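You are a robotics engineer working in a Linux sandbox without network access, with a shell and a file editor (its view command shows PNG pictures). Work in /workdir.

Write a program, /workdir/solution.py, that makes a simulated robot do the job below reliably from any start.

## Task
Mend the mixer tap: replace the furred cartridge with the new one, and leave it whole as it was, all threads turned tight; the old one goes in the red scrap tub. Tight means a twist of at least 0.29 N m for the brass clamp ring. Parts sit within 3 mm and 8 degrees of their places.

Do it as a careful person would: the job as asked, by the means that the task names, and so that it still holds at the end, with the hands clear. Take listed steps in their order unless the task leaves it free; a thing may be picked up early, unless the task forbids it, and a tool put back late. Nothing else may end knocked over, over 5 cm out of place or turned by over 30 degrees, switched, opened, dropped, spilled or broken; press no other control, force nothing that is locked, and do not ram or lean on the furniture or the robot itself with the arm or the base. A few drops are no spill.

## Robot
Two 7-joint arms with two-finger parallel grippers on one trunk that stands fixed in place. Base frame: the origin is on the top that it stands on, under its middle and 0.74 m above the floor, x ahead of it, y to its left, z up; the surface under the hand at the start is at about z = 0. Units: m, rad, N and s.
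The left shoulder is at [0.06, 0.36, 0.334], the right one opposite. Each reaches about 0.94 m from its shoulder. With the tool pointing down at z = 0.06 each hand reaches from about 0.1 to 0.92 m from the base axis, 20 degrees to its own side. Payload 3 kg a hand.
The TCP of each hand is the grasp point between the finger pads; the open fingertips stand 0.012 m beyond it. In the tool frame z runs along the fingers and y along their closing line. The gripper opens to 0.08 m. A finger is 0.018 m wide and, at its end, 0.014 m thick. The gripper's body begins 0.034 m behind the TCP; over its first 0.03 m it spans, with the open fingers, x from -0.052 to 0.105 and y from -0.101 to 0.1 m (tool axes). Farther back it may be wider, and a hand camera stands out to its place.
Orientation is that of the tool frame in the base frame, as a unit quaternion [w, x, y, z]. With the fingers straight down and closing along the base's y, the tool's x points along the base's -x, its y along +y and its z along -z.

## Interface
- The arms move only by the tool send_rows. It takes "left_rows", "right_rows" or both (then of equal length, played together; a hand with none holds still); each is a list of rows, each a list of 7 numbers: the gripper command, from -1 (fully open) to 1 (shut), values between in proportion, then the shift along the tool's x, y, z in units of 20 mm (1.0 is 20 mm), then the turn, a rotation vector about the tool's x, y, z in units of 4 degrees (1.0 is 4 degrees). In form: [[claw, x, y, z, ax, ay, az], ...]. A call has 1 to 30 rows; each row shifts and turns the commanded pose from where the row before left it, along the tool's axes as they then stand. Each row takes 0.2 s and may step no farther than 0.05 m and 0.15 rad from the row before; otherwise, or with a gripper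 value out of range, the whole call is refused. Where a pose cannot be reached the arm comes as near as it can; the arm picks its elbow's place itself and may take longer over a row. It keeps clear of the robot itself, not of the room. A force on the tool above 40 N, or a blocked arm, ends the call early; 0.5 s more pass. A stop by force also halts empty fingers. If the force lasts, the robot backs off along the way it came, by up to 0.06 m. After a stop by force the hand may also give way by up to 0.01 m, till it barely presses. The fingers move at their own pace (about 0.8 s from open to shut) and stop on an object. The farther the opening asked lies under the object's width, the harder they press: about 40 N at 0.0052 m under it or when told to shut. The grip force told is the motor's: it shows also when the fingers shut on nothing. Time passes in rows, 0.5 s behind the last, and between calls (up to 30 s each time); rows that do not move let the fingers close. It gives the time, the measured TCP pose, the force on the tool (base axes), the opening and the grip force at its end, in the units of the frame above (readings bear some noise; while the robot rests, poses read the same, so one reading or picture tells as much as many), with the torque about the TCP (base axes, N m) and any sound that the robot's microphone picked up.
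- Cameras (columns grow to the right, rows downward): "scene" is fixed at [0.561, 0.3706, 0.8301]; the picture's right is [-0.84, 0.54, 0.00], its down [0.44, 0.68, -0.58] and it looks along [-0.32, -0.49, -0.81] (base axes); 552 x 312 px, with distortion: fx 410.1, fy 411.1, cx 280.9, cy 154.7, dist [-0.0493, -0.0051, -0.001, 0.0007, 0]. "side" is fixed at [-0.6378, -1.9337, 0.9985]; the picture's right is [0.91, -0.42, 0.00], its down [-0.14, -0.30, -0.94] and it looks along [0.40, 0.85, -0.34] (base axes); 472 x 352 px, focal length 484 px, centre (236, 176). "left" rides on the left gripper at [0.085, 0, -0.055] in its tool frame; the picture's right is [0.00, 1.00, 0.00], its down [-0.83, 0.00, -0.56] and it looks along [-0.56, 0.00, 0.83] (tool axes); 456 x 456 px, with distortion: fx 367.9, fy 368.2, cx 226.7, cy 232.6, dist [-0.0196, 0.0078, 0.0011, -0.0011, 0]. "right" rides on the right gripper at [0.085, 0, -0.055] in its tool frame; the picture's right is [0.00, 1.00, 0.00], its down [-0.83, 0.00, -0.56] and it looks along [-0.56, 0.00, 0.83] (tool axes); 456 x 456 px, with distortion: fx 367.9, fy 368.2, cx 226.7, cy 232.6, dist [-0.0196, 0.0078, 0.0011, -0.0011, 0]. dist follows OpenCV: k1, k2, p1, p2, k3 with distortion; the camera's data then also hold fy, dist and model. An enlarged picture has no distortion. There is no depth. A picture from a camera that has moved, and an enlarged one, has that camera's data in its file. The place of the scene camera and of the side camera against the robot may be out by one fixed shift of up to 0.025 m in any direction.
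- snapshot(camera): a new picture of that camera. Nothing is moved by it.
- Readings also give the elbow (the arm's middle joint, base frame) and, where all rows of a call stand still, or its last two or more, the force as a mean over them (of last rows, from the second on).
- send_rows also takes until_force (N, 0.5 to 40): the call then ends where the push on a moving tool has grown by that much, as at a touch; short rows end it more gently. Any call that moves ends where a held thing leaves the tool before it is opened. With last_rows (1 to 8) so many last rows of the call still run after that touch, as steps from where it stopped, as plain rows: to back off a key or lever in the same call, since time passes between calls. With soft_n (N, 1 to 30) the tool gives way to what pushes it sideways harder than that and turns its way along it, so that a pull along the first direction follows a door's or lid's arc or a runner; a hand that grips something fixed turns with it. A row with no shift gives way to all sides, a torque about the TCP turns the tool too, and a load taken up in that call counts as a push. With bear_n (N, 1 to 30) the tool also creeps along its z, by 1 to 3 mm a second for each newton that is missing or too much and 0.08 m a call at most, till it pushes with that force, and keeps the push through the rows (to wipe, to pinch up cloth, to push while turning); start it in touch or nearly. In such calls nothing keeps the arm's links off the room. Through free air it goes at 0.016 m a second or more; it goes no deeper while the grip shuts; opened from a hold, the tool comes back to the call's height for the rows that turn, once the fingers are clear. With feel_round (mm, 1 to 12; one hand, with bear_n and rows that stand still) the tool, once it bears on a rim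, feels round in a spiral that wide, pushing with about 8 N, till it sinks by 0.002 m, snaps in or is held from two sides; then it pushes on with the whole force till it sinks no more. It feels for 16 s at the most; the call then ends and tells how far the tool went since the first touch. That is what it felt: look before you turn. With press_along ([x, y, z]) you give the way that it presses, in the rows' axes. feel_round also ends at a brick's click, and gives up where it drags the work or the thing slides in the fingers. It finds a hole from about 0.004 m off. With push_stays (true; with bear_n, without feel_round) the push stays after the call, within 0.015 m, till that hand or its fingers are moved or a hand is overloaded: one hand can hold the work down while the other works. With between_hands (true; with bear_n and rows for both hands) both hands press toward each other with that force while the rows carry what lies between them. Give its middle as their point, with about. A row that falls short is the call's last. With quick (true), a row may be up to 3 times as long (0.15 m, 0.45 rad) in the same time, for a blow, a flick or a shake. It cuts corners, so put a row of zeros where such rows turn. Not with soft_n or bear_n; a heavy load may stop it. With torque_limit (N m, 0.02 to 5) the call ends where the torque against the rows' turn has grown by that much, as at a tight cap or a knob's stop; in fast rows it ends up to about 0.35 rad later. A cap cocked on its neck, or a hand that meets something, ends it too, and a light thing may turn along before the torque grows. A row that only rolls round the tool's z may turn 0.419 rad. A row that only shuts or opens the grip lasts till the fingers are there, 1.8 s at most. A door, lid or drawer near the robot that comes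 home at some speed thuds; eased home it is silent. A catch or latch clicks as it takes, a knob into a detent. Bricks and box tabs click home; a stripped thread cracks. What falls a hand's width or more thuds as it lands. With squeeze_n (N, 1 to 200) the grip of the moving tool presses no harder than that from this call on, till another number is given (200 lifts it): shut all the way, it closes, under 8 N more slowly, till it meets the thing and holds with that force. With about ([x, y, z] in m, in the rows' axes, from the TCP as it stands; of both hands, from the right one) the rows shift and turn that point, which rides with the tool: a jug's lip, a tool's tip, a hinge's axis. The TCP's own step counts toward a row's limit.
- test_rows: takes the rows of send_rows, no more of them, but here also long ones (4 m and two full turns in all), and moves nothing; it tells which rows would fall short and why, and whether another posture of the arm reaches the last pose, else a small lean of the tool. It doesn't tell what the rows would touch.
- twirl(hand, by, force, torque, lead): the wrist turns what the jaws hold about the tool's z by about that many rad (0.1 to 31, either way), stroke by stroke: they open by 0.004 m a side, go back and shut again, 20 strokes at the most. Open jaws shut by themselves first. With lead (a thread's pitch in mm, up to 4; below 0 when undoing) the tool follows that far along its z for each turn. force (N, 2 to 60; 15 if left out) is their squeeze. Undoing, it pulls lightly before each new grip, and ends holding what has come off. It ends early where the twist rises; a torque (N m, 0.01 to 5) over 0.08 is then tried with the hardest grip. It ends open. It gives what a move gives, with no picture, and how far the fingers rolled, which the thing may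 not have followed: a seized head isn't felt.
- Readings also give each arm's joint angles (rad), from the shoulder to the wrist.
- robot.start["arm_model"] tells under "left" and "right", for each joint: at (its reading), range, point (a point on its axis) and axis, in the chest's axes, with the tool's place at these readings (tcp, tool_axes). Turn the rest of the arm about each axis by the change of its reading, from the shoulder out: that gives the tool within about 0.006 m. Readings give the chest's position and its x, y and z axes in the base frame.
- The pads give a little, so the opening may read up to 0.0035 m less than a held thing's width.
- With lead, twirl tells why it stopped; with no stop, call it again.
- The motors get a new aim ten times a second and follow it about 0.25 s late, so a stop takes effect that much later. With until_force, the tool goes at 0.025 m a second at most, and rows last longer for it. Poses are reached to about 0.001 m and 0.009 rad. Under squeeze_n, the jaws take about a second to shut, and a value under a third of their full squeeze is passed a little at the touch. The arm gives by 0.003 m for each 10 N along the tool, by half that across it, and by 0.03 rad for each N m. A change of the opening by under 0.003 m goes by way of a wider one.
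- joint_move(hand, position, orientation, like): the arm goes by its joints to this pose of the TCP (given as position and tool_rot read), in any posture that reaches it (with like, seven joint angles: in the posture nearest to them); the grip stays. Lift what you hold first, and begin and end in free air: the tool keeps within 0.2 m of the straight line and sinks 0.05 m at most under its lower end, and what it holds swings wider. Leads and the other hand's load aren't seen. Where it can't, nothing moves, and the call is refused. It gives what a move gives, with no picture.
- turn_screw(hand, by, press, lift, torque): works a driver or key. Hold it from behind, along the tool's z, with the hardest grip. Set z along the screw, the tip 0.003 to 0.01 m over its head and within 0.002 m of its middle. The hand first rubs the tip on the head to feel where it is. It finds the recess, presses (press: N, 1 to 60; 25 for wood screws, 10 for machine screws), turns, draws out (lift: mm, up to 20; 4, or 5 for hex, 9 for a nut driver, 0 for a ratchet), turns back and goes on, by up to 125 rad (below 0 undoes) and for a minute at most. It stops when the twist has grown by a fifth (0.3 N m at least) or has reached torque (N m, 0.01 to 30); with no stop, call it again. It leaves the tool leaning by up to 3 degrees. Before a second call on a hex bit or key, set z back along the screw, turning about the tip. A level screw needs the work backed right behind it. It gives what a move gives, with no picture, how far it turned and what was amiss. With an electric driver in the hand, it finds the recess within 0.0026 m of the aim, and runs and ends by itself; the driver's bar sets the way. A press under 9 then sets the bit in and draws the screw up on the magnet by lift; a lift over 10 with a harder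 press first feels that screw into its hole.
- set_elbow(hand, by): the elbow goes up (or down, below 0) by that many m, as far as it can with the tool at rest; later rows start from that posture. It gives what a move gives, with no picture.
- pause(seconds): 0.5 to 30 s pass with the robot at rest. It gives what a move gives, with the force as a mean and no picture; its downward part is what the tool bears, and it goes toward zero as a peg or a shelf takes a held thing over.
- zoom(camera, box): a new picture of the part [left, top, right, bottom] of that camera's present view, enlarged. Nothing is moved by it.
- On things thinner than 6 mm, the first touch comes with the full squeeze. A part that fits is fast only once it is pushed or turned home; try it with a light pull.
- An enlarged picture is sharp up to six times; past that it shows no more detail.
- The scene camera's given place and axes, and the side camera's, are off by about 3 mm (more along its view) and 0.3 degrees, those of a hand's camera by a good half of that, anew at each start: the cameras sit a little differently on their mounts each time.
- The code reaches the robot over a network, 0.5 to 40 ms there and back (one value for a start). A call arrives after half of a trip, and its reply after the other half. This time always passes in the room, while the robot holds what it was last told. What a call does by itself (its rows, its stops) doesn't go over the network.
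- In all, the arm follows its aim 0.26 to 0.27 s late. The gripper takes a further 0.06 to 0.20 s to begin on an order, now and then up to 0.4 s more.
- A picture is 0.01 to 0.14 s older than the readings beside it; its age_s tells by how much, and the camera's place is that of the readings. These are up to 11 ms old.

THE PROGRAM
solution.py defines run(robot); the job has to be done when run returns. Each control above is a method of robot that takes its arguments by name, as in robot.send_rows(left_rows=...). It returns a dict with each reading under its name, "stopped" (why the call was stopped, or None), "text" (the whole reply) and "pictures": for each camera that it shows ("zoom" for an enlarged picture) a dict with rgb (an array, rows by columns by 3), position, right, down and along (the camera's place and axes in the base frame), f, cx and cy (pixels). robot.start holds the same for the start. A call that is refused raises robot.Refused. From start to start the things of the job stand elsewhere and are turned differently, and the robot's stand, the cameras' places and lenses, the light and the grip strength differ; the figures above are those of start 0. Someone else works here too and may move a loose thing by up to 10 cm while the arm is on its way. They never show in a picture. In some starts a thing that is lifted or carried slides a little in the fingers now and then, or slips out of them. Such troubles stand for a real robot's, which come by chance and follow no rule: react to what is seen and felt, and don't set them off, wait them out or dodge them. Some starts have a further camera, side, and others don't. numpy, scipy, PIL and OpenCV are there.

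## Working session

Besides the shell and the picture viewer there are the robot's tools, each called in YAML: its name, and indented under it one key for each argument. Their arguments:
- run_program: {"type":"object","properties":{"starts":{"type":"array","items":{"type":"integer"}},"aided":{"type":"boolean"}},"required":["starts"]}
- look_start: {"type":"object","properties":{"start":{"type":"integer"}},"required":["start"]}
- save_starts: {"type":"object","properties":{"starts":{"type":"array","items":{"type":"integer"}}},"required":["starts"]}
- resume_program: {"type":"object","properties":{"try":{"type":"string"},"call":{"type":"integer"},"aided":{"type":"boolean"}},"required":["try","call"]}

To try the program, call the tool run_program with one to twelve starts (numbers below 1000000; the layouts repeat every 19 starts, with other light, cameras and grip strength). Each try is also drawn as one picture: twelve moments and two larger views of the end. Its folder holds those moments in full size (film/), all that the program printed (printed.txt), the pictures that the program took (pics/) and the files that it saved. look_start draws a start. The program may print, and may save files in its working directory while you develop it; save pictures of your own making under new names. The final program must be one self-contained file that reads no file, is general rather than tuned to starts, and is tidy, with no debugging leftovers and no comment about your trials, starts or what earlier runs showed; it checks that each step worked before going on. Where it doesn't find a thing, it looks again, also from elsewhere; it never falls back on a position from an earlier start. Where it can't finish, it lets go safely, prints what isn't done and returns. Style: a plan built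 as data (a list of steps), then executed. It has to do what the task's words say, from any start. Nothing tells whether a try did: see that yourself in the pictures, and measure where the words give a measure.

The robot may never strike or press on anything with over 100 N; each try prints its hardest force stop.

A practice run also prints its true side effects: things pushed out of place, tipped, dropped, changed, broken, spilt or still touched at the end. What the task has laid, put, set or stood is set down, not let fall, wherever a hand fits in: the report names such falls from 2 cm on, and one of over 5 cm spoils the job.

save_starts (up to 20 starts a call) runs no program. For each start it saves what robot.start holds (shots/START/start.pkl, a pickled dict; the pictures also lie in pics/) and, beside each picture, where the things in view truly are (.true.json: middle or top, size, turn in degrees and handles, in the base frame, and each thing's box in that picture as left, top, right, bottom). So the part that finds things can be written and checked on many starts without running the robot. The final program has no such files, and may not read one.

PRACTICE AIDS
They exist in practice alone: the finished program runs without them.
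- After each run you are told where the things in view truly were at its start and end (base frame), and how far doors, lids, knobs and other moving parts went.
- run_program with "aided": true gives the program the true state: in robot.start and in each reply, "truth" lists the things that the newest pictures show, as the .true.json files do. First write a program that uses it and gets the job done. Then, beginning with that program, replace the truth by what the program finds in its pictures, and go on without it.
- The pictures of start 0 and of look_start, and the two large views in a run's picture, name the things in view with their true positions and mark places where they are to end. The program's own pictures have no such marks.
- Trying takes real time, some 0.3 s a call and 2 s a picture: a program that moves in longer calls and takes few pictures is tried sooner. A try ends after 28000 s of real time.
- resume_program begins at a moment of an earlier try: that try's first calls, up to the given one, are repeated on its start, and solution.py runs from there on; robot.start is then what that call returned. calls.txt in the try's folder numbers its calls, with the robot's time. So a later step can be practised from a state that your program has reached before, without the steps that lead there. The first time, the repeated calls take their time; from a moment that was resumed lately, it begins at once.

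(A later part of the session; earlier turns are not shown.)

run_program:
  starts: [4,19,20,21,22,23,24,25,26,27,28,29]
  aided: true

```text
start 4: the program ran to its end; ended at 771 s after 1592 calls; force stops 0; side effects: none; picture: runs/022_start4/film.png
truly, at the start (base frame, m): new cartridge middle [0.123, -0.122, 0.036], turned 133.0 degrees; chrome dome middle [0.01, -0.2, 0.12], turned 90.0 degrees; mixer lever middle [0.044, -0.2, 0.155], turned 90.0 degrees; red scrap tub top [0.295, -0.04, 0.004], turned -84.0 degrees; red scrap tub middle [0.295, -0.04, 0.02], turned 96.0 degrees
truly, at the end (base frame, m): new cartridge middle [0.011, -0.2, 0.117], turned 87.0 degrees; chrome dome middle [0.01, -0.2, 0.12], turned 83.0 degrees; mixer lever middle [0.043, -0.2, 0.155], turned 90.0 degrees; furred cartridge middle [0.297, -0.041, 0.04], turned 96.0 degrees; red scrap tub top [0.295, -0.04, 0.004], turned -84.0 degrees; leaflet middle [-0.238, -0.164, 0.133], turned 90.0 degrees; red scrap tub middle [0.295, -0.04, 0.02], turned 96.0 degrees
  a pose was out of reach
  no way to a free place
  no way to a free place
  no way to a free place
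  no way to a free place
  the new cartridge has to be taken anew
  the fingers did not find the brass clamp ring
  tightened to 0.42 N m
The tap is mended.

start 19: the program ran to its end; ended at 242 s after 324 calls; force stops 1, the hardest at 40 N; side effects: mixer lever is still touched; picture: runs/022_start19/film.png
truly, at the start (base frame, m): new cartridge middle [0.245, -0.166, 0.036], turned 152.0 degrees; chrome dome middle [0.34, 0.0, 0.12], turned -90.0 degrees; mixer lever middle [0.306, 0.0, 0.155], turned -90.0 degrees; red scrap tub top [0.055, -0.16, 0.004], turned 96.0 degrees; leaflet middle [0.524, -0.058, 0.133], turned -90.0 degrees
truly, at the end (base frame, m): new cartridge middle [0.245, -0.166, 0.036], turned 152.0 degrees; chrome dome middle [0.34, 0.0, 0.12], turned -90.0 degrees; mixer lever middle [0.397, -0.322, 0.017], turned -173.0 degrees; red scrap tub top [0.055, -0.16, 0.004], turned 96.0 degrees; leaflet middle [0.524, -0.058, 0.133], turned -90.0 degrees; red scrap tub middle [0.055, -0.16, 0.02], turned -84.0 degrees
  something lies where the lever was to go
  something lies where the lever was to go
  something lies where the lever was to go
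  something lies where the lever was to go
  something lies where the lever was to go
  something lies where the lever was to go
  something lies where the lever was to go
  something lies where the lever was to go
  something lies where the lever was to go
  something lies where the lever was to go
  something lies where the lever was to go
  something lies where the lever was to go
Not done: take off the lever; take off the chrome dome; take off the red stop ring; unscrew the brass clamp ring; put the furred cartridge in the scrap tub; look at the new cartridge; fit the new cartridge; set the brass clamp ring on its thread; tighten the brass clamp ring; fit the red stop ring; fit the chrome dome; fit the lever; take the hand away

start 20: the program ran to its end; ended at 734 s after 647 calls; force stops 0; side effects: none; picture: runs/022_start20/film.png
truly, at the start (base frame, m): new cartridge middle [0.236, 0.018, 0.036], turned -62.0 degrees; chrome dome middle [0.06, -0.2, 0.12], turned 90.0 degrees; mixer lever middle [0.093, -0.2, 0.155], turned 90.0 degrees; red scrap tub top [0.345, -0.04, 0.004], turned -84.0 degrees; red scrap tub middle [0.345, -0.04, 0.02], turned 96.0 degrees
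truly, at the end (base frame, m): new cartridge middle [0.061, -0.2, 0.117], turned 90.0 degrees; chrome dome middle [0.06, -0.2, 0.12], turned 90.0 degrees; mixer lever middle [0.093, -0.2, 0.155], turned 90.0 degrees; furred cartridge middle [0.345, -0.041, 0.04], turned 110.0 degrees; red scrap tub top [0.345, -0.04, 0.004], turned -84.0 degrees; leaflet middle [-0.225, -0.171, 0.133], turned 84.0 degrees; red scrap tub middle [0.345, -0.04, 0.02], turned 96.0 degrees
  tightened to 0.42 N m
  the lever does not sit right
The tap is mended.

start 21: the program ran to its end; ended at 715 s after 624 calls; force stops 0; side effects: none; picture: runs/022_start21/film.png
truly, at the start (base frame, m): new cartridge middle [0.136, -0.012, 0.036], turned -124.0 degrees; chrome dome middle [0.01, -0.15, 0.12], turned 90.0 degrees; mixer lever middle [0.044, -0.15, 0.155], turned 90.0 degrees; red scrap tub top [0.295, 0.01, 0.004], turned -84.0 degrees
truly, at the end (base frame, m): new cartridge middle [0.012, -0.15, 0.117], turned 90.0 degrees; chrome dome middle [0.01, -0.15, 0.12], turned 89.0 degrees; mixer lever middle [0.044, -0.15, 0.155], turned 90.0 degrees; furred cartridge middle [0.298, 0.008, 0.04], turned 133.0 degrees; red scrap tub top [0.295, 0.01, 0.004], turned -84.0 degrees; leaflet middle [-0.231, -0.23, 0.133], turned 76.0 degrees; red scrap tub middle [0.295, 0.01, 0.02], turned 96.0 degrees
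  tightened to 0.40 N m
The tap is mended.

start 22: the program ran to its end; ended at 606 s after 488 calls; force stops 0; side effects: none; picture: runs/022_start22/film.png
truly, at the start (base frame, m): new cartridge middle [0.389, -0.232, 0.036], turned -69.0 degrees; chrome dome middle [0.34, 0.0, 0.12], turned -90.0 degrees; mixer lever middle [0.306, 0.0, 0.155], turned -90.0 degrees; red scrap tub top [0.055, -0.16, 0.004], turned 96.0 degrees; leaflet middle [0.579, 0.107, 0.133], turned -102.0 degrees
truly, at the end (base frame, m): chrome dome middle [0.34, 0.0, 0.12], turned -89.0 degrees; mixer lever middle [0.307, 0.0, 0.155], turned -89.0 degrees; furred cartridge middle [0.054, -0.161, 0.04], turned -128.0 degrees; red scrap tub top [0.055, -0.16, 0.004], turned 96.0 degrees; leaflet middle [0.579, 0.107, 0.133], turned -102.0 degrees; red scrap tub middle [0.055, -0.16, 0.02], turned -84.0 degrees
  tightened to 0.43 N m
The tap is mended.

start 23: the program ran to its end; ended at 430 s after 1492 calls; force stops 0; side effects: none; picture: runs/022_start23/film.png
truly, at the start (base frame, m): new cartridge middle [0.123, -0.122, 0.036], turned 133.0 degrees; chrome dome middle [0.01, -0.2, 0.12], turned 90.0 degrees; mixer lever middle [0.043, -0.2, 0.155], turned 90.0 degrees; red scrap tub top [0.295, -0.04, 0.004], turned -84.0 degrees; red scrap tub middle [0.295, -0.04, 0.02], turned 96.0 degrees
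truly, at the end (base frame, m): new cartridge middle [0.011, -0.2, 0.117], turned 91.0 degrees; red stop ring middle [0.16, 0.04, 0.005], turned 142.0 degrees; brass clamp ring middle [0.195, 0.181, 0.008], turned 131.0 degrees; chrome dome middle [0.3, 0.1, 0.017], turned 127.0 degrees; mixer lever middle [0.283, -0.244, 0.017], turned 44.0 degrees; furred cartridge middle [0.297, -0.042, 0.04], turned 95.0 degrees; red scrap tub top [0.295, -0.04, 0.004], turned -84.0 degrees; red scrap tub middle [0.295, -0.04, 0.02], turned 96.0 degrees
  the fingers did not find the brass clamp ring
  no way to the brass clamp ring
  no way to the brass clamp ring
  no way to the brass clamp ring
  no way to the brass clamp ring
  no way to the brass clamp ring
Not done: set the brass clamp ring on its thread; tighten the brass clamp ring; fit the red stop ring; fit the chrome dome; fit the lever; take the hand away

start 24: the program ran to its end; ended at 632 s after 689 calls; force stops 0; side effects: none; picture: runs/022_start24/film.png
truly, at the start (base frame, m): new cartridge middle [0.241, -0.013, 0.036], turned -158.0 degrees; chrome dome middle [0.34, 0.1, 0.12], turned -90.0 degrees; mixer lever middle [0.306, 0.1, 0.155], turned -90.0 degrees; red scrap tub top [0.239, -0.173, 0.004], turned -169.0 degrees; leaflet middle [0.523, 0.119, 0.133], turned -89.0 degrees
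truly, at the end (base frame, m): new cartridge middle [0.338, 0.1, 0.117], turned -90.0 degrees; chrome dome middle [0.34, 0.1, 0.12], turned -90.0 degrees; mixer lever middle [0.307, 0.1, 0.155], turned -91.0 degrees; furred cartridge middle [0.239, -0.174, 0.04], turned -119.0 degrees; red scrap tub top [0.239, -0.173, 0.004], turned -169.0 degrees; leaflet middle [0.523, 0.119, 0.133], turned -89.0 degrees; red scrap tub middle [0.239, -0.173, 0.02], turned 11.0 degrees; little body lotion bottle middle [0.36, -1.12, 0.036], turned -90.0 degrees
  tightened to 0.43 N m
The tap is mended.

start 25: the program ran to its end; ended at 750 s after 670 calls; force stops 0; side effects: none; picture: runs/022_start25/film.png
truly, at the start (base frame, m): new cartridge middle [0.162, 0.054, 0.036], turned 84.0 degrees; chrome dome middle [0.06, -0.2, 0.12], turned 90.0 degrees; mixer lever middle [0.094, -0.2, 0.155], turned 90.0 degrees; red scrap tub top [0.345, -0.04, 0.004], turned -84.0 degrees; red scrap tub middle [0.345, -0.04, 0.02], turned 96.0 degrees
truly, at the end (base frame, m): new cartridge middle [0.061, -0.199, 0.117], turned 92.0 degrees; chrome dome middle [0.06, -0.2, 0.12], turned 90.0 degrees; mixer lever middle [0.093, -0.2, 0.155], turned 91.0 degrees; furred cartridge middle [0.346, -0.041, 0.04], turned 95.0 degrees; red scrap tub top [0.345, -0.04, 0.004], turned -84.0 degrees; leaflet middle [-0.204, -0.277, 0.133], turned 84.0 degrees; red scrap tub middle [0.345, -0.04, 0.02], turned 96.0 degrees
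  tightened to 0.40 N m
The tap is mended.

start 26: the program ran to its end; ended at 626 s after 489 calls; force stops 0; side effects: none; picture: runs/022_start26/film.png
truly, at the start (base frame, m): new cartridge middle [0.209, -0.041, 0.036], turned 81.0 degrees; chrome dome middle [0.34, 0.0, 0.12], turned -90.0 degrees; mixer lever middle [0.306, 0.0, 0.155], turned -90.0 degrees; red scrap tub top [0.055, -0.16, 0.004], turned 96.0 degrees; leaflet middle [0.54, -0.044, 0.133], turned -107.0 degrees
truly, at the end (base frame, m): new cartridge middle [0.339, 0.0, 0.117], turned -90.0 degrees; chrome dome middle [0.34, 0.0, 0.12], turned -90.0 degrees; mixer lever middle [0.307, -0.001, 0.155], turned -89.0 degrees; furred cartridge middle [0.056, -0.161, 0.04], turned -129.0 degrees; red scrap tub top [0.055, -0.16, 0.004], turned 96.0 degrees; leaflet middle [0.54, -0.044, 0.133], turned -107.0 degrees; red scrap tub middle [0.055, -0.16, 0.02], turned -84.0 degrees
  the new cartridge has left the fingers
  the new cartridge has left the fingers
  tightened to 0.39 N m
The tap is mended.

start 27: the program ran to its end; ended at 622 s after 616 calls; force stops 0; side effects: none; picture: runs/022_start27/film.png
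truly, at the start (base frame, m): new cartridge middle [0.123, -0.042, 0.036], turned -95.0 degrees; chrome dome middle [0.01, -0.15, 0.12], turned 90.0 degrees; mixer lever middle [0.043, -0.15, 0.155], turned 90.0 degrees; red scrap tub top [0.295, 0.01, 0.004], turned -84.0 degrees
truly, at the end (base frame, m): new cartridge middle [0.011, -0.15, 0.117], turned 90.0 degrees; chrome dome middle [0.01, -0.15, 0.12], turned 87.0 degrees; mixer lever middle [0.043, -0.149, 0.155], turned 91.0 degrees; red scrap tub top [0.295, 0.01, 0.004], turned -84.0 degrees; leaflet middle [-0.262, -0.186, 0.133], turned 93.0 degrees; red scrap tub middle [0.295, 0.01, 0.02], turned 96.0 degrees
  tightened to 0.42 N m
The tap is mended.

start 28: the program ran to its end; ended at 623 s after 482 calls; force stops 0; side effects: none; picture: runs/022_start28/film.png
truly, at the start (base frame, m): new cartridge middle [0.371, -0.243, 0.036], turned 151.0 degrees; chrome dome middle [0.34, 0.0, 0.12], turned -90.0 degrees; mixer lever middle [0.306, 0.0, 0.155], turned -90.0 degrees; red scrap tub top [0.055, -0.16, 0.004], turned 96.0 degrees; leaflet middle [0.602, 0.012, 0.133], turned -83.0 degrees
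truly, at the end (base frame, m): new cartridge middle [0.339, 0.0, 0.117], turned -89.0 degrees; chrome dome middle [0.34, 0.0, 0.12], turned -89.0 degrees; mixer lever middle [0.307, 0.0, 0.155], turned -89.0 degrees; furred cartridge middle [0.054, -0.159, 0.04], turned -128.0 degrees; red scrap tub top [0.055, -0.16, 0.004], turned 96.0 degrees; leaflet middle [0.602, 0.012, 0.133], turned -83.0 degrees; red scrap tub middle [0.055, -0.16, 0.02], turned -84.0 degrees
  tightened to 0.39 N m
  the fingers met something on their way round the lever
The tap is mended.

start 29: the program ran to its end; ended at 609 s after 510 calls; force stops 0; side effects: none; picture: runs/022_start29/film.png
truly, at the start (base frame, m): new cartridge middle [0.253, -0.256, 0.036], turned -142.0 degrees; chrome dome middle [0.34, 0.0, 0.12], turned -90.0 degrees; mixer lever middle [0.306, 0.0, 0.155], turned -90.0 degrees; red scrap tub top [0.055, -0.16, 0.004], turned 96.0 degrees; leaflet middle [0.53, -0.093, 0.133], turned -89.0 degrees
truly, at the end (base frame, m): new cartridge middle [0.339, 0.0, 0.117], turned -89.0 degrees; chrome dome middle [0.34, 0.0, 0.12], turned -81.0 degrees; mixer lever middle [0.307, 0.0, 0.155], turned -90.0 degrees; furred cartridge middle [0.056, -0.16, 0.04], turned -128.0 degrees; red scrap tub top [0.055, -0.16, 0.004], turned 96.0 degrees; leaflet middle [0.53, -0.093, 0.133], turned -89.0 degrees; red scrap tub middle [0.055, -0.16, 0.02], turned -84.0 degrees
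  tightened to 0.38 N m
The tap is mended.
```

```bash
cd /workdir && ls && wc -l src/*.py && cat mk.sh && python3 dev/sm.py 022
```

```text
__pycache__
dev
mk.sh
pics
runs
shots
solution.py
src
start0
   28 src/00_head.py
  214 src/10_arm.py
   92 src/20_view.py
  135 src/30_tap.py
  220 src/40_parts.py
  104 src/50_room.py
  215 src/60_hand.py
  439 src/70_job.py
   45 src/90_plan.py
 1492 total
#!/bin/bash
cd /workdir; cat src/*.py > solution.py; for f in "$@"; do cat dev/$f.py >> solution.py; done; python3 -m py_compile solution.py && wc -l solution.py
== 022_start4
   [208 239s] ##   a pose was out of reach
   [461 240s] ##   no way to a free place
   [714 255s] ##   no way to a free place
   [967 273s] ##   no way to a free place
   [1220 288s] ##   no way to a free place
   SLID [1295 391s] measure_in_hand new cartridge shift [0.1 0.  2.4] seen 0.91 true [1.4 0.8 3.6] 0.7 tilt 0
   [1300 399s] ##   the new cartridge has to be taken anew
   [1336 451s] MOVED brass clamp ring [0.299, 0.182, 0.008] -> [0.344, 0.153, 0.008] 103.0 tilt 0
   [1339 454s] ##   the fingers did not find the brass clamp ring
   [1496 648s] ##   tightened to 0.42 N m
   sounds  pop@77 pop@103 snap@1551 snap@1583 | gf ['30.3']
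   times 0 2 35 76 106 136 323 359 363 440 510 653 690 730 767 771 | tests failed 1075
== 022_start19
   [44 57s] ##   something lies where the lever was to go
   SLID [51 69s] measure_in_hand lever shift [-3.1  0.   6.3] seen 0.43 true [ 1.2  0.4 47.8] 9.2 tilt 20
   [52 71s] ##   something lies where the lever was to go
   SLID [59 84s] measure_in_hand lever shift [-2.7  0.  11.7] seen 0.48 true [ 2.  -0.1 45.6] 8.9 tilt 18
   [60 87s] ##   something lies where the lever was to go
   SLID [67 99s] measure_in_hand lever shift [-2.4  0.   4.1] seen 0.42 true [ 2.4  0.1 42.4] 9.4 tilt 15
   [68 103s] ##   something lies where the lever was to go
   SLID [75 118s] measure_in_hand lever shift [ 0.1  0.  -1.6] seen 0.63 true [ 3.3  0.5 37.3] 8.6 tilt 12
   [76 121s] ##   something lies where the lever was to go
   SLID [83 135s] measure_in_hand lever shift [1.  0.  4.3] seen 0.44 true [ 4.   0.2 28.4] 9.3 tilt 7
   [84 138s] ##   something lies where the lever was to go
   SLID [89 145s] measure_in_hand lever shift [-2.  0.  5.] seen 0.51 true [ 4.8  0.8 20.3] 9.1 tilt 1
   [90 148s] ##   something lies where the lever was to go
   SLID [101 160s] measure_in_hand lever shift [-2.2  0.   5.3] seen 0.41 true [ 5.4  0.2 18.3] 8.8 tilt 0
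   [102 164s] ##   something lies where the lever was to go
   SLID [117 180s] measure_in_hand lever shift [-0.7  0.   4.6] seen 0.42 true [ 5.4  0.4 17.4] 9.0 tilt 0
   [118 183s] ##   something lies where the lever was to go
   SLID [129 198s] measure_in_hand lever shift [-2.1  0.   7.7] seen 0.67 true [ 5.6 -0.  17.6] 9.1 tilt 0
   [130 201s]     STOP stopped in row 11 (left hand): the force on the tool passed its limit at 40 N (the readings are from after the stop); the com
   [130 201s] ##   something lies where the lever was to go
   SLID [209 217s] measure_in_hand lever shift [ 1.   0.  -3.1] seen 0.68 true [ 5.4  0.5 22.8] 9.2 tilt 3
   [210 220s] ##   something lies where the lever was to go
   SLID [323 239s] measure_in_hand lever shift [-3.5  0.   8.5] seen 0.48 true [ 5.6 -0.1 17.6] 9.3 tilt 0
   [324 242s] ##   something lies where the lever was to go
   [324 242s] ## Not done: take off the lever; take off the chrome dome; take off the red stop ring; unscrew the brass clamp ring; put the furred cartridge in the scrap tub;
   sounds  pop@35 | gf ['30.3']
   times 0 3 33 242 | tests failed 194
== 022_start20
   SLID [90 54s] measure_in_hand lever shift [ 3.7  0.  -2.6] seen 0.71 true [-1.   0.7  0.8] 0.3 tilt 0
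   SLID [110 83s] measure_in_hand chrome dome shift [-5.9  0.   2.5] seen 0.67 true [-1.2 -0.1  0.4] -0.1 tilt 0
   [494 555s] ##   tightened to 0.42 N m
   SLID [523 591s] measure_in_hand red stop ring shift [-0.5  0.   0.3] seen 0.81 true [-3.1  0.3  2.9] 1.1 tilt 1
   SLID [536 605s] measure_in_hand red stop ring shift [-2.8  0.   2.5] seen 0.83 true [-2.6 -0.1  3.7] 1.1 tilt 2
   SLID [564 634s] measure_in_hand chrome dome shift [ 0.3  0.  -0.2] seen 0.73 true [ 0.1 -0.   0.2] -0.0 tilt 0
   SLID [603 684s] measure_in_hand lever shift [ 0.8  0.  -1.1] seen 0.79 true [-3.7  0.1  3.5] 1.0 tilt 1
   [618 702s] ##   the lever does not sit right
   SLID [635 718s] measure_in_hand lever shift [-2.4  0.   2.1] seen 0.72 true [-1.1 -0.6  0.3] 0.1 tilt 0
   sounds  pop@82 pop@103 snap@568 snap@612 pop@628 snap@638 | gf ['36.0']
   times 0 2 28 62 91 120 274 308 311 352 386 561 616 653 730 734 | tests failed 64
== 022_start21
   SLID [205 271s] measure_in_hand furred cartridge shift [-3.9  0.   3.2] seen 0.9 true [0.1 1.2 1.5] 2.8 tilt 3
   [508 587s] ##   tightened to 0.40 N m
   sounds  pop@36 pop@56 snap@566 snap@615 | gf ['28.2']
   times 0 2 32 59 88 120 246 282 285 333 375 592 629 669 711 715 | tests failed 35
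== 022_start22
   SLID [63 82s] measure_in_hand chrome dome shift [-1.3  0.   0.5] seen 0.74 true [-0.1  0.6  0. ] -0.1 tilt 0
   [187 250s] REFUSED joint_move it found no way there; nothing moved
   [239 314s] MOVED brass clamp ring [0.439, 0.28, 0.008] -> [0.448, 0.351, 0.008] -9.0 tilt 0
   [387 483s] ##   tightened to 0.43 N m
   sounds  pop@38 pop@57 snap@444 snap@477 | gf ['42.7']
   times 0 3 32 63 90 118 230 265 272 308 350 487 522 563 602 606 | tests failed 13
== 022_start23
   [337 362s] MOVED brass clamp ring [0.179, 0.12, 0.008] -> [0.195, 0.181, 0.008] 131.0 tilt 0
   [341 366s] ##   the fingers did not find the brass clamp ring
   [578 391s] ##   no way to the brass clamp ring
   [806 400s] ##   no way to the brass clamp ring
   [1034 410s] ##   no way to the brass clamp ring
   [1262 417s] ##   no way to the brass clamp ring
   [1490 425s] ##   no way to the brass clamp ring
   [1492 430s] ## Not done: set the brass clamp ring on its thread; tighten the brass clamp ring; fit the red stop ring; fit the chrome dome; fit the lever; take the hand aw
   sounds  pop@78 pop@99 | gf ['42.4']
   times 0 3 37 76 107 137 271 312 316 350 430 | tests failed 1213
== 022_start24
   [349 466s] ##   tightened to 0.43 N m
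   sounds  pop@35 pop@55 snap@652 snap@679 | gf ['30.9']
   times 0 3 34 64 94 120 234 266 270 305 343 471 550 594 628 632 | tests failed 250
== 022_start25
   [557 614s] ##   tightened to 0.40 N m
   [568 627s] MOVED red stop ring [0.36, 0.1, 0.005] -> [0.432, 0.126, 0.005] 88.0 tilt 0
   sounds  pop@104 pop@129 snap@626 snap@661 | gf ['33.6']
   times 0 2 27 63 96 126 307 344 348 385 426 619 666 706 746 750 | tests failed 84
== 022_start26
   [183 245s] REFUSED joint_move it found no way there; nothing moved
   [228 294s]     STOP stopped in row 14 (left hand): the held thing left the tool; the commanded pose is now the measured one HEARD thud q[-1.7  0.
   [228 294s] ##   the new cartridge has left the fingers
   [246 313s] ##   the new cartridge has left the fingers
   [397 511s] ##   tightened to 0.39 N m
   sounds  pop@36 pop@55 thud q[-1.7@228 snap@448 snap@478 | gf ['33.1']
   times 0 4 33 62 88 115 226 263 267 360 400 516 551 587 622 626 | tests failed 14
== 022_start27
   [502 495s] ##   tightened to 0.42 N m
   sounds  pop@37 pop@58 snap@562 snap@606 | gf ['34.1']
   times 0 2 32 60 89 120 241 276 280 323 364 500 538 578 617 622 | tests failed 147
== 022_start28
   [179 250s] REFUSED joint_move it found no way there; nothing moved
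   [369 484s] ##   tightened to 0.39 N m
   [438 572s] MOVED mixer lever [0.221, -0.092, 0.017] -> [0.223, -0.153, 0.017] -139.0 tilt 0
   [440 575s] MOVED mixer lever [0.223, -0.153, 0.017] -> [0.221, -0.151, 0.01] -139.0 tilt 23
   [440 575s] ##   the fingers met something on their way round the lever
   [442 582s] MOVED mixer lever [0.221, -0.152, 0.01] -> [0.224, -0.156, 0.017] -138.0 tilt 0
   sounds  pop@36 pop@57 snap@424 snap@472 | gf ['32.0']
   times 0 3 32 63 92 119 230 266 272 310 353 489 526 564 618 623 | tests failed 9
== 022_start29
   [180 242s] REFUSED joint_move it found no way there; nothing moved
   [418 495s] ##   tightened to 0.38 N m
   sounds  pop@36 pop@54 snap@472 snap@499 | gf ['37.5']
   times 0 2 31 60 88 115 224 260 268 307 346 499 536 573 605 609 | tests failed 32
```

```bash
cd /workdir && cat src/00_head.py src/10_arm.py src/20_view.py
```

```text
"""Replaces the cartridge of a mixer tap with one arm, guided by that hand's camera and by touch.

A pose is the array [x, y, z, yaw, pitch, roll] (m and degrees; all angles zero: fingers straight down,
the camera on the side of the base's -x). Yaw is never wrapped, so that the wrist turns the right way round.
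"""
import re
from dataclasses import dataclass
from functools import partial
from itertools import islice, permutations, product

import cv2
import numpy as np
from scipy import ndimage
from scipy.optimize import least_squares
from scipy.spatial.transform import Rotation


class Trouble(Exception):
    """A step did not work out, but may be tried again."""


class NoWay(Trouble):
    """None of the poses asked for is both clear and in reach."""


class Lost(Trouble):
    """A part is not where it was thought to be."""


# ---------------------------------------------------------------- geometry

DOWN = np.diag([-1.0, 1.0, -1.0])
UP = np.array([0.0, 0.0, 1.0])
CAMERA_AT = np.array([0.085, 0.0, -0.056])


def pose_at(xy, z, yaw, pitch=0.0, roll=0.0):
    return np.array([xy[0], xy[1], z, yaw, pitch, roll], float)


def changed(pose, **new):
    pose = np.array(pose, float)
    for name, value in new.items():
        pose[("x", "y", "z", "yaw", "pitch", "roll").index(name)] = value
    return pose


def axes(pose):
    return Rotation.from_euler("ZYX", pose[3:], degrees=True).as_matrix() @ DOWN


def heading(degrees):
    return np.array([np.cos(np.radians(degrees)), np.sin(np.radians(degrees))])


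def bearing(vector):
    return float(np.degrees(np.arctan2(vector[1], vector[0])))


def wrap(degrees, near=0.0, period=360.0):
    return near + (degrees - near + period / 2) % period - period / 2


def turn_z(degrees):
    return Rotation.from_euler("z", degrees, degrees=True).as_matrix()


def norm(vector):
    return float(np.linalg.norm(vector))


def subdivide(path, step, turn):
    """The poses along a path, no more than step (m) and turn (degrees) apart."""
    poses = [path[0]]
    for a, b in zip(path, path[1:]):
        count = int(np.ceil(max(norm(b[:3] - a[:3]) / step, norm(b[3:] - a[3:]) / turn) - 1e-9))
        poses += [a + (b - a) * (i + 1) / count for i in range(count)]
    return poses


# ---------------------------------------------------------------- the arm

class Arm:
    """One arm: its readings, its moves and its kinematics."""

    def __init__(self, robot, side):
        self.robot, self.side = robot, side
        self.outward = 1.0 if side == "left" else -1.0
        self.reply = robot.start
        self.claw = -1.0
        self.snapped = False
        model, chest = robot.start["arm_model"][side], np.array(robot.start["chest position"])
        self.zero = np.array(model["at"])
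        self.low, self.high = np.array(model["range"]).T
        self.points = np.array(model["point"]) + chest
        self.lines = np.array(model["axis"]) / np.linalg.norm(model["axis"], axis=1, keepdims=True)
        self.tip = np.array(model["tcp"]) + chest
        self.tip_axes = Rotation.from_matrix(np.array(model["tool_axes"]).T).as_matrix()
        self.shoulder = self.points[0]
        self.aim = np.zeros(6)
        self.aim = self.pose

    def read(self, name):
        return self.reply[f"{self.side}_{name}"]

    @property
    def pose(self):
        w, x, y, z = self.read("tool_rot")
        angles = (Rotation.from_quat([x, y, z, w]) * Rotation.from_matrix(DOWN)).as_euler("ZYX", degrees=True)
        angles[0] = wrap(angles[0], self.aim[3])
        return np.r_[self.read("position"), angles]

    @property
    def gap(self):
        return self.read("finger_gap")

    @property
    def force(self):
        return np.array(self.reply.get(f"{self.side}_mean force", self.read("ft_force")))

    @property
    def stopped(self):
        return self.reply["stopped"] or ""

    def note(self, reply):
        """Keeps a reply, and whether the last that was heard of a catch was its taking or its letting go."""
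        self.reply = reply
        for sound in re.findall("snap|pop", str(reply.get("heard"))):
            self.snapped = sound == "snap"

    def rows(self, poses):
        rows = []
        for a, b in zip(poses, poses[1:]):
            shift = axes(a).T @ (b[:3] - a[:3]) / 0.02
            turn = Rotation.from_matrix(axes(a).T @ axes(b)).as_rotvec(degrees=True) / 4
            rows.append([float(v) for v in (self.claw, *shift, *turn)])
        return rows

    def send(self, rows, **options):
        self.note(self.robot.send_rows(**{f"{self.side}_rows": rows}, **options))

    def move(self, *path, step=0.035, turn=7.5, **options):
        """Goes along the path. Tells whether it came to its end."""
        poses = subdivide([self.aim, *path], step, turn)
        for first in range(0, len(poses) - 1, 30):
            stretch = poses[first:first + 31]
            self.send(self.rows(stretch), **options)
            self.aim = stretch[-1]
            miss = self.pose - self.aim
            if self.stopped or "out of reach" in self.reply["text"] or norm(miss[:3]) > 0.012 or norm(miss[3:]) > 5:
                self.aim = self.pose
                return False
            if "soft_n" in options or "bear_n" in options:
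                self.aim = self.pose
        return True

    def settle(self, goal, within=0.0008):
        """Goes to a pose nearby, and corrects it by its reading."""
        self.move(goal, step=0.01)
        for _ in range(4):
            miss = goal - self.pose
            if norm(miss[:2]) < within and abs(miss[2]) < 0.001 and norm(miss[3:]) < 0.8:
                break
            self.aim = goal - 0.8 * miss
            self.move(goal)
        self.aim = goal.copy()

    def hold_still(self, rows=2, **options):
        self.send([[self.claw, 0, 0, 0, 0, 0, 0]] * rows, **options)

    def fingers(self, gap, squeeze=200):
        self.claw = float(np.clip(1 - gap / 0.04, -1, 1))
        self.send([[self.claw, 0, 0, 0, 0, 0, 0]], squeeze_n=squeeze)

    def rehearse(self, path):
        """Tries a path without moving. Gives the last pose that is in reach and the robot's objection, if any."""
        fineness = 1.0
        while len(poses := subdivide([self.aim, *path], 0.08 * fineness, 5 * fineness)) > 31:
            fineness *= 1.25
        if len(poses) < 2:
            return self.aim, ""
        text = self.robot.test_rows(**{f"{self.side}_rows": self.rows(poses)})["text"]
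        short = re.search(r"fall short: row (\d+)", text)
        return (poses[int(short.group(1)) - 1], text) if short else (poses[-1], "")

    def forward(self, joints):
        """The TCP, the tool's axes, and a point and a direction of each joint's axis."""
        turn, shift, points, lines = np.eye(3), np.zeros(3), [], []
        steps = Rotation.from_rotvec(self.lines * (joints - self.zero)[:, None]).as_matrix()
        for point, line, step in zip(self.points, self.lines, steps):
            points.append(turn @ point + shift)
            lines.append(turn @ line)
            shift = shift + turn @ (point - step @ point)
            turn = turn @ step
        return turn @ self.tip + shift, turn @ self.tip_axes, np.array(points), np.array(lines)

    def posture(self, pose, swing):
        """Joint angles for a pose, with the elbow swung outward by about that many degrees; None if there are none."""
        reach = bearing(pose[:2] - self.shoulder[:2])
        guess = np.radians([-self.outward * reach - 80, swing, 95, 130, 0, 60, self.outward * (pose[3] - reach)])
        wanted = axes(pose)

        def miss(joints):
            tip, tool, points, _ = self.forward(joints)
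            line = (points[4] - points[0]) / norm(points[4] - points[0])
            beside = np.cross(UP, line) * self.outward
            elbow = points[3] - points[0]
            swung = np.arctan2(elbow @ beside, elbow @ np.cross(line, beside) * self.outward)
            return np.r_[tip - pose[:3], 0.3 * Rotation.from_matrix(wanted @ tool.T).as_rotvec(),
                         0.003 * (swung - np.radians(swing))]

        low, high = self.low + 0.03, self.high - 0.03
        fit = least_squares(miss, np.clip(guess, low + 0.01, high - 0.01), bounds=(low, high), max_nfev=60)
        return fit.x if norm(fit.fun[:6]) < 0.002 else None

    def jump(self, pose, joints):
        """Goes by the joints to a pose, in the posture nearest to the given one. Tells whether it did."""
        x, y, z, w = Rotation.from_matrix(axes(pose)).as_quat()
        try:
            self.note(self.robot.joint_move(hand=self.side, position=[float(v) for v in pose[:3]],
                                            orientation=[float(v) for v in (w, x, y, z)],
                                            like=[float(v) for v in joints]))
        except self.robot.Refused:
            return False
        self.aim = pose.copy()
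        if self.stopped:
            self.aim = self.pose
        return not self.stopped

    def park(self, azimuth=63.0):
        """Turns the whole arm away to its own side, with the upper arm upright."""
        joints = np.radians([-azimuth, -3, 0, 123, 0, 60, 0])
        tip = self.forward(joints)[0]
        return self.jump(pose_at(tip, max(tip[2], 0.34), azimuth * self.outward), joints)

    def natural_yaw(self, xy):
        return bearing(np.asarray(xy)[:2] - self.shoulder[:2])

    def yaw_near(self, yaw, xy):
        """The same yaw, written as the turn that the wrist can make at that place."""
        return wrap(yaw, self.natural_yaw(xy) - 80 * self.outward)

# ---------------------------------------------------------------- pictures

class View:
    """A picture with its camera's geometry. The mount is the camera's small shift (m) and turn (rad) on the hand."""

    def __init__(self, picture, mount=np.zeros(6)):
        self.picture = picture
        self.rgb = np.asarray(picture["rgb"], np.float32)
        self.focal = np.array([picture["f"], picture.get("fy") or picture["f"]])
        self.middle = np.array([picture["cx"], picture["cy"]]) - 0.5
        self.lens = np.zeros(5) if picture.get("dist") is None else np.array(picture["dist"], float)
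        self.size = np.array(self.rgb.shape[1::-1])
        self.remount(mount)

    def remount(self, mount):
        given = np.column_stack([self.picture[name] for name in ("right", "down", "along")])
        self.eye = np.array(self.picture["position"]) + given @ mount[:3]
        self.axes = given @ Rotation.from_rotvec(mount[3:]).as_matrix()

    def project(self, points):
        local = (np.asarray(points) - self.eye) @ self.axes
        x, y = np.moveaxis(np.clip(local[..., :2] / np.maximum(local[..., 2:], 1e-3), -2, 2), -1, 0)
        k1, k2, p1, p2, k3 = self.lens
        r2 = x * x + y * y
        swell = 1 + r2 * (k1 + r2 * (k2 + r2 * k3))
        bent = np.stack([x * swell + 2 * p1 * x * y + p2 * (r2 + 2 * x * x),
                         y * swell + 2 * p2 * x * y + p1 * (r2 + 2 * y * y)], axis=-1)
        return self.middle + self.focal * bent

    def on_level(self, pixels, z):
        """The points at height z that are seen at these pixels."""
        flat = (np.reshape(pixels, (-1, 1, 2)) - self.middle) / self.focal
        flat = cv2.undistortPoints(flat, np.eye(3), self.lens).reshape(-1, 2)
        rays = np.c_[flat, np.ones(len(flat))] @ self.axes.T
        return self.eye + rays * ((z - self.eye[2]) / np.minimum(rays[:, 2], -1e-3))[:, None]

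    def shows(self, points, border=2):
        pixels = self.project(points)
        return np.all((pixels >= border) & (pixels <= self.size - 1 - border), axis=-1)

    def colours(self, points, image=None):
        return sample(self.rgb if image is None else image, self.project(points))

    def box_round(self, point, radius):
        """The square of the picture that holds a ball, for an enlargement."""
        half = np.clip(self.focal[0] * radius / max((point - self.eye) @ self.axes[:, 2], 0.02), 38, min(self.size) / 2)
        centre = np.clip(self.project(point), half, self.size - half)
        return [int(round(v)) for v in (*(centre - half), *(centre + half))]


def sample(image, pixels):
    """The image's values at fractional pixels, for an array of pixels of any shape."""
    flat = np.asarray(pixels, np.float32).reshape(-1, 2)
    padded = np.resize(flat, (-(-len(flat) // 512), 512, 2))
    values = cv2.remap(image, padded, None, cv2.INTER_LINEAR, borderMode=cv2.BORDER_REPLICATE)
    return values.reshape(-1, *image.shape[2:])[:len(flat)].reshape(*np.shape(pixels)[:-1], *image.shape[2:])


def patch(centre, half, step):
    """A level square of points round a centre."""
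    offsets = np.arange(-round(half / step), round(half / step) + 1) * step
    return np.asarray(centre) + np.stack(np.broadcast_arrays(offsets[:, None], offsets[None, :], 0.0), axis=-1)


def log_rgb(rgb):
    return np.moveaxis(np.log(np.maximum(rgb, 0) + 8), -1, 0)


def brightness(rgb):
    return log_rgb(rgb).mean(axis=0)


def redness(rgb):
    red, green, blue = log_rgb(rgb)
    return red - np.maximum(green, blue)


def blueness(rgb):
    red, green, blue = log_rgb(rgb)
    return blue - (red + green) / 2


def yellowness(rgb):
    red, green, blue = log_rgb(rgb)
    return np.minimum(red, green) - blue


def tint(rgb):
    red, green, blue = log_rgb(rgb)
    return np.stack([red - green, blue - green], axis=-1)
```

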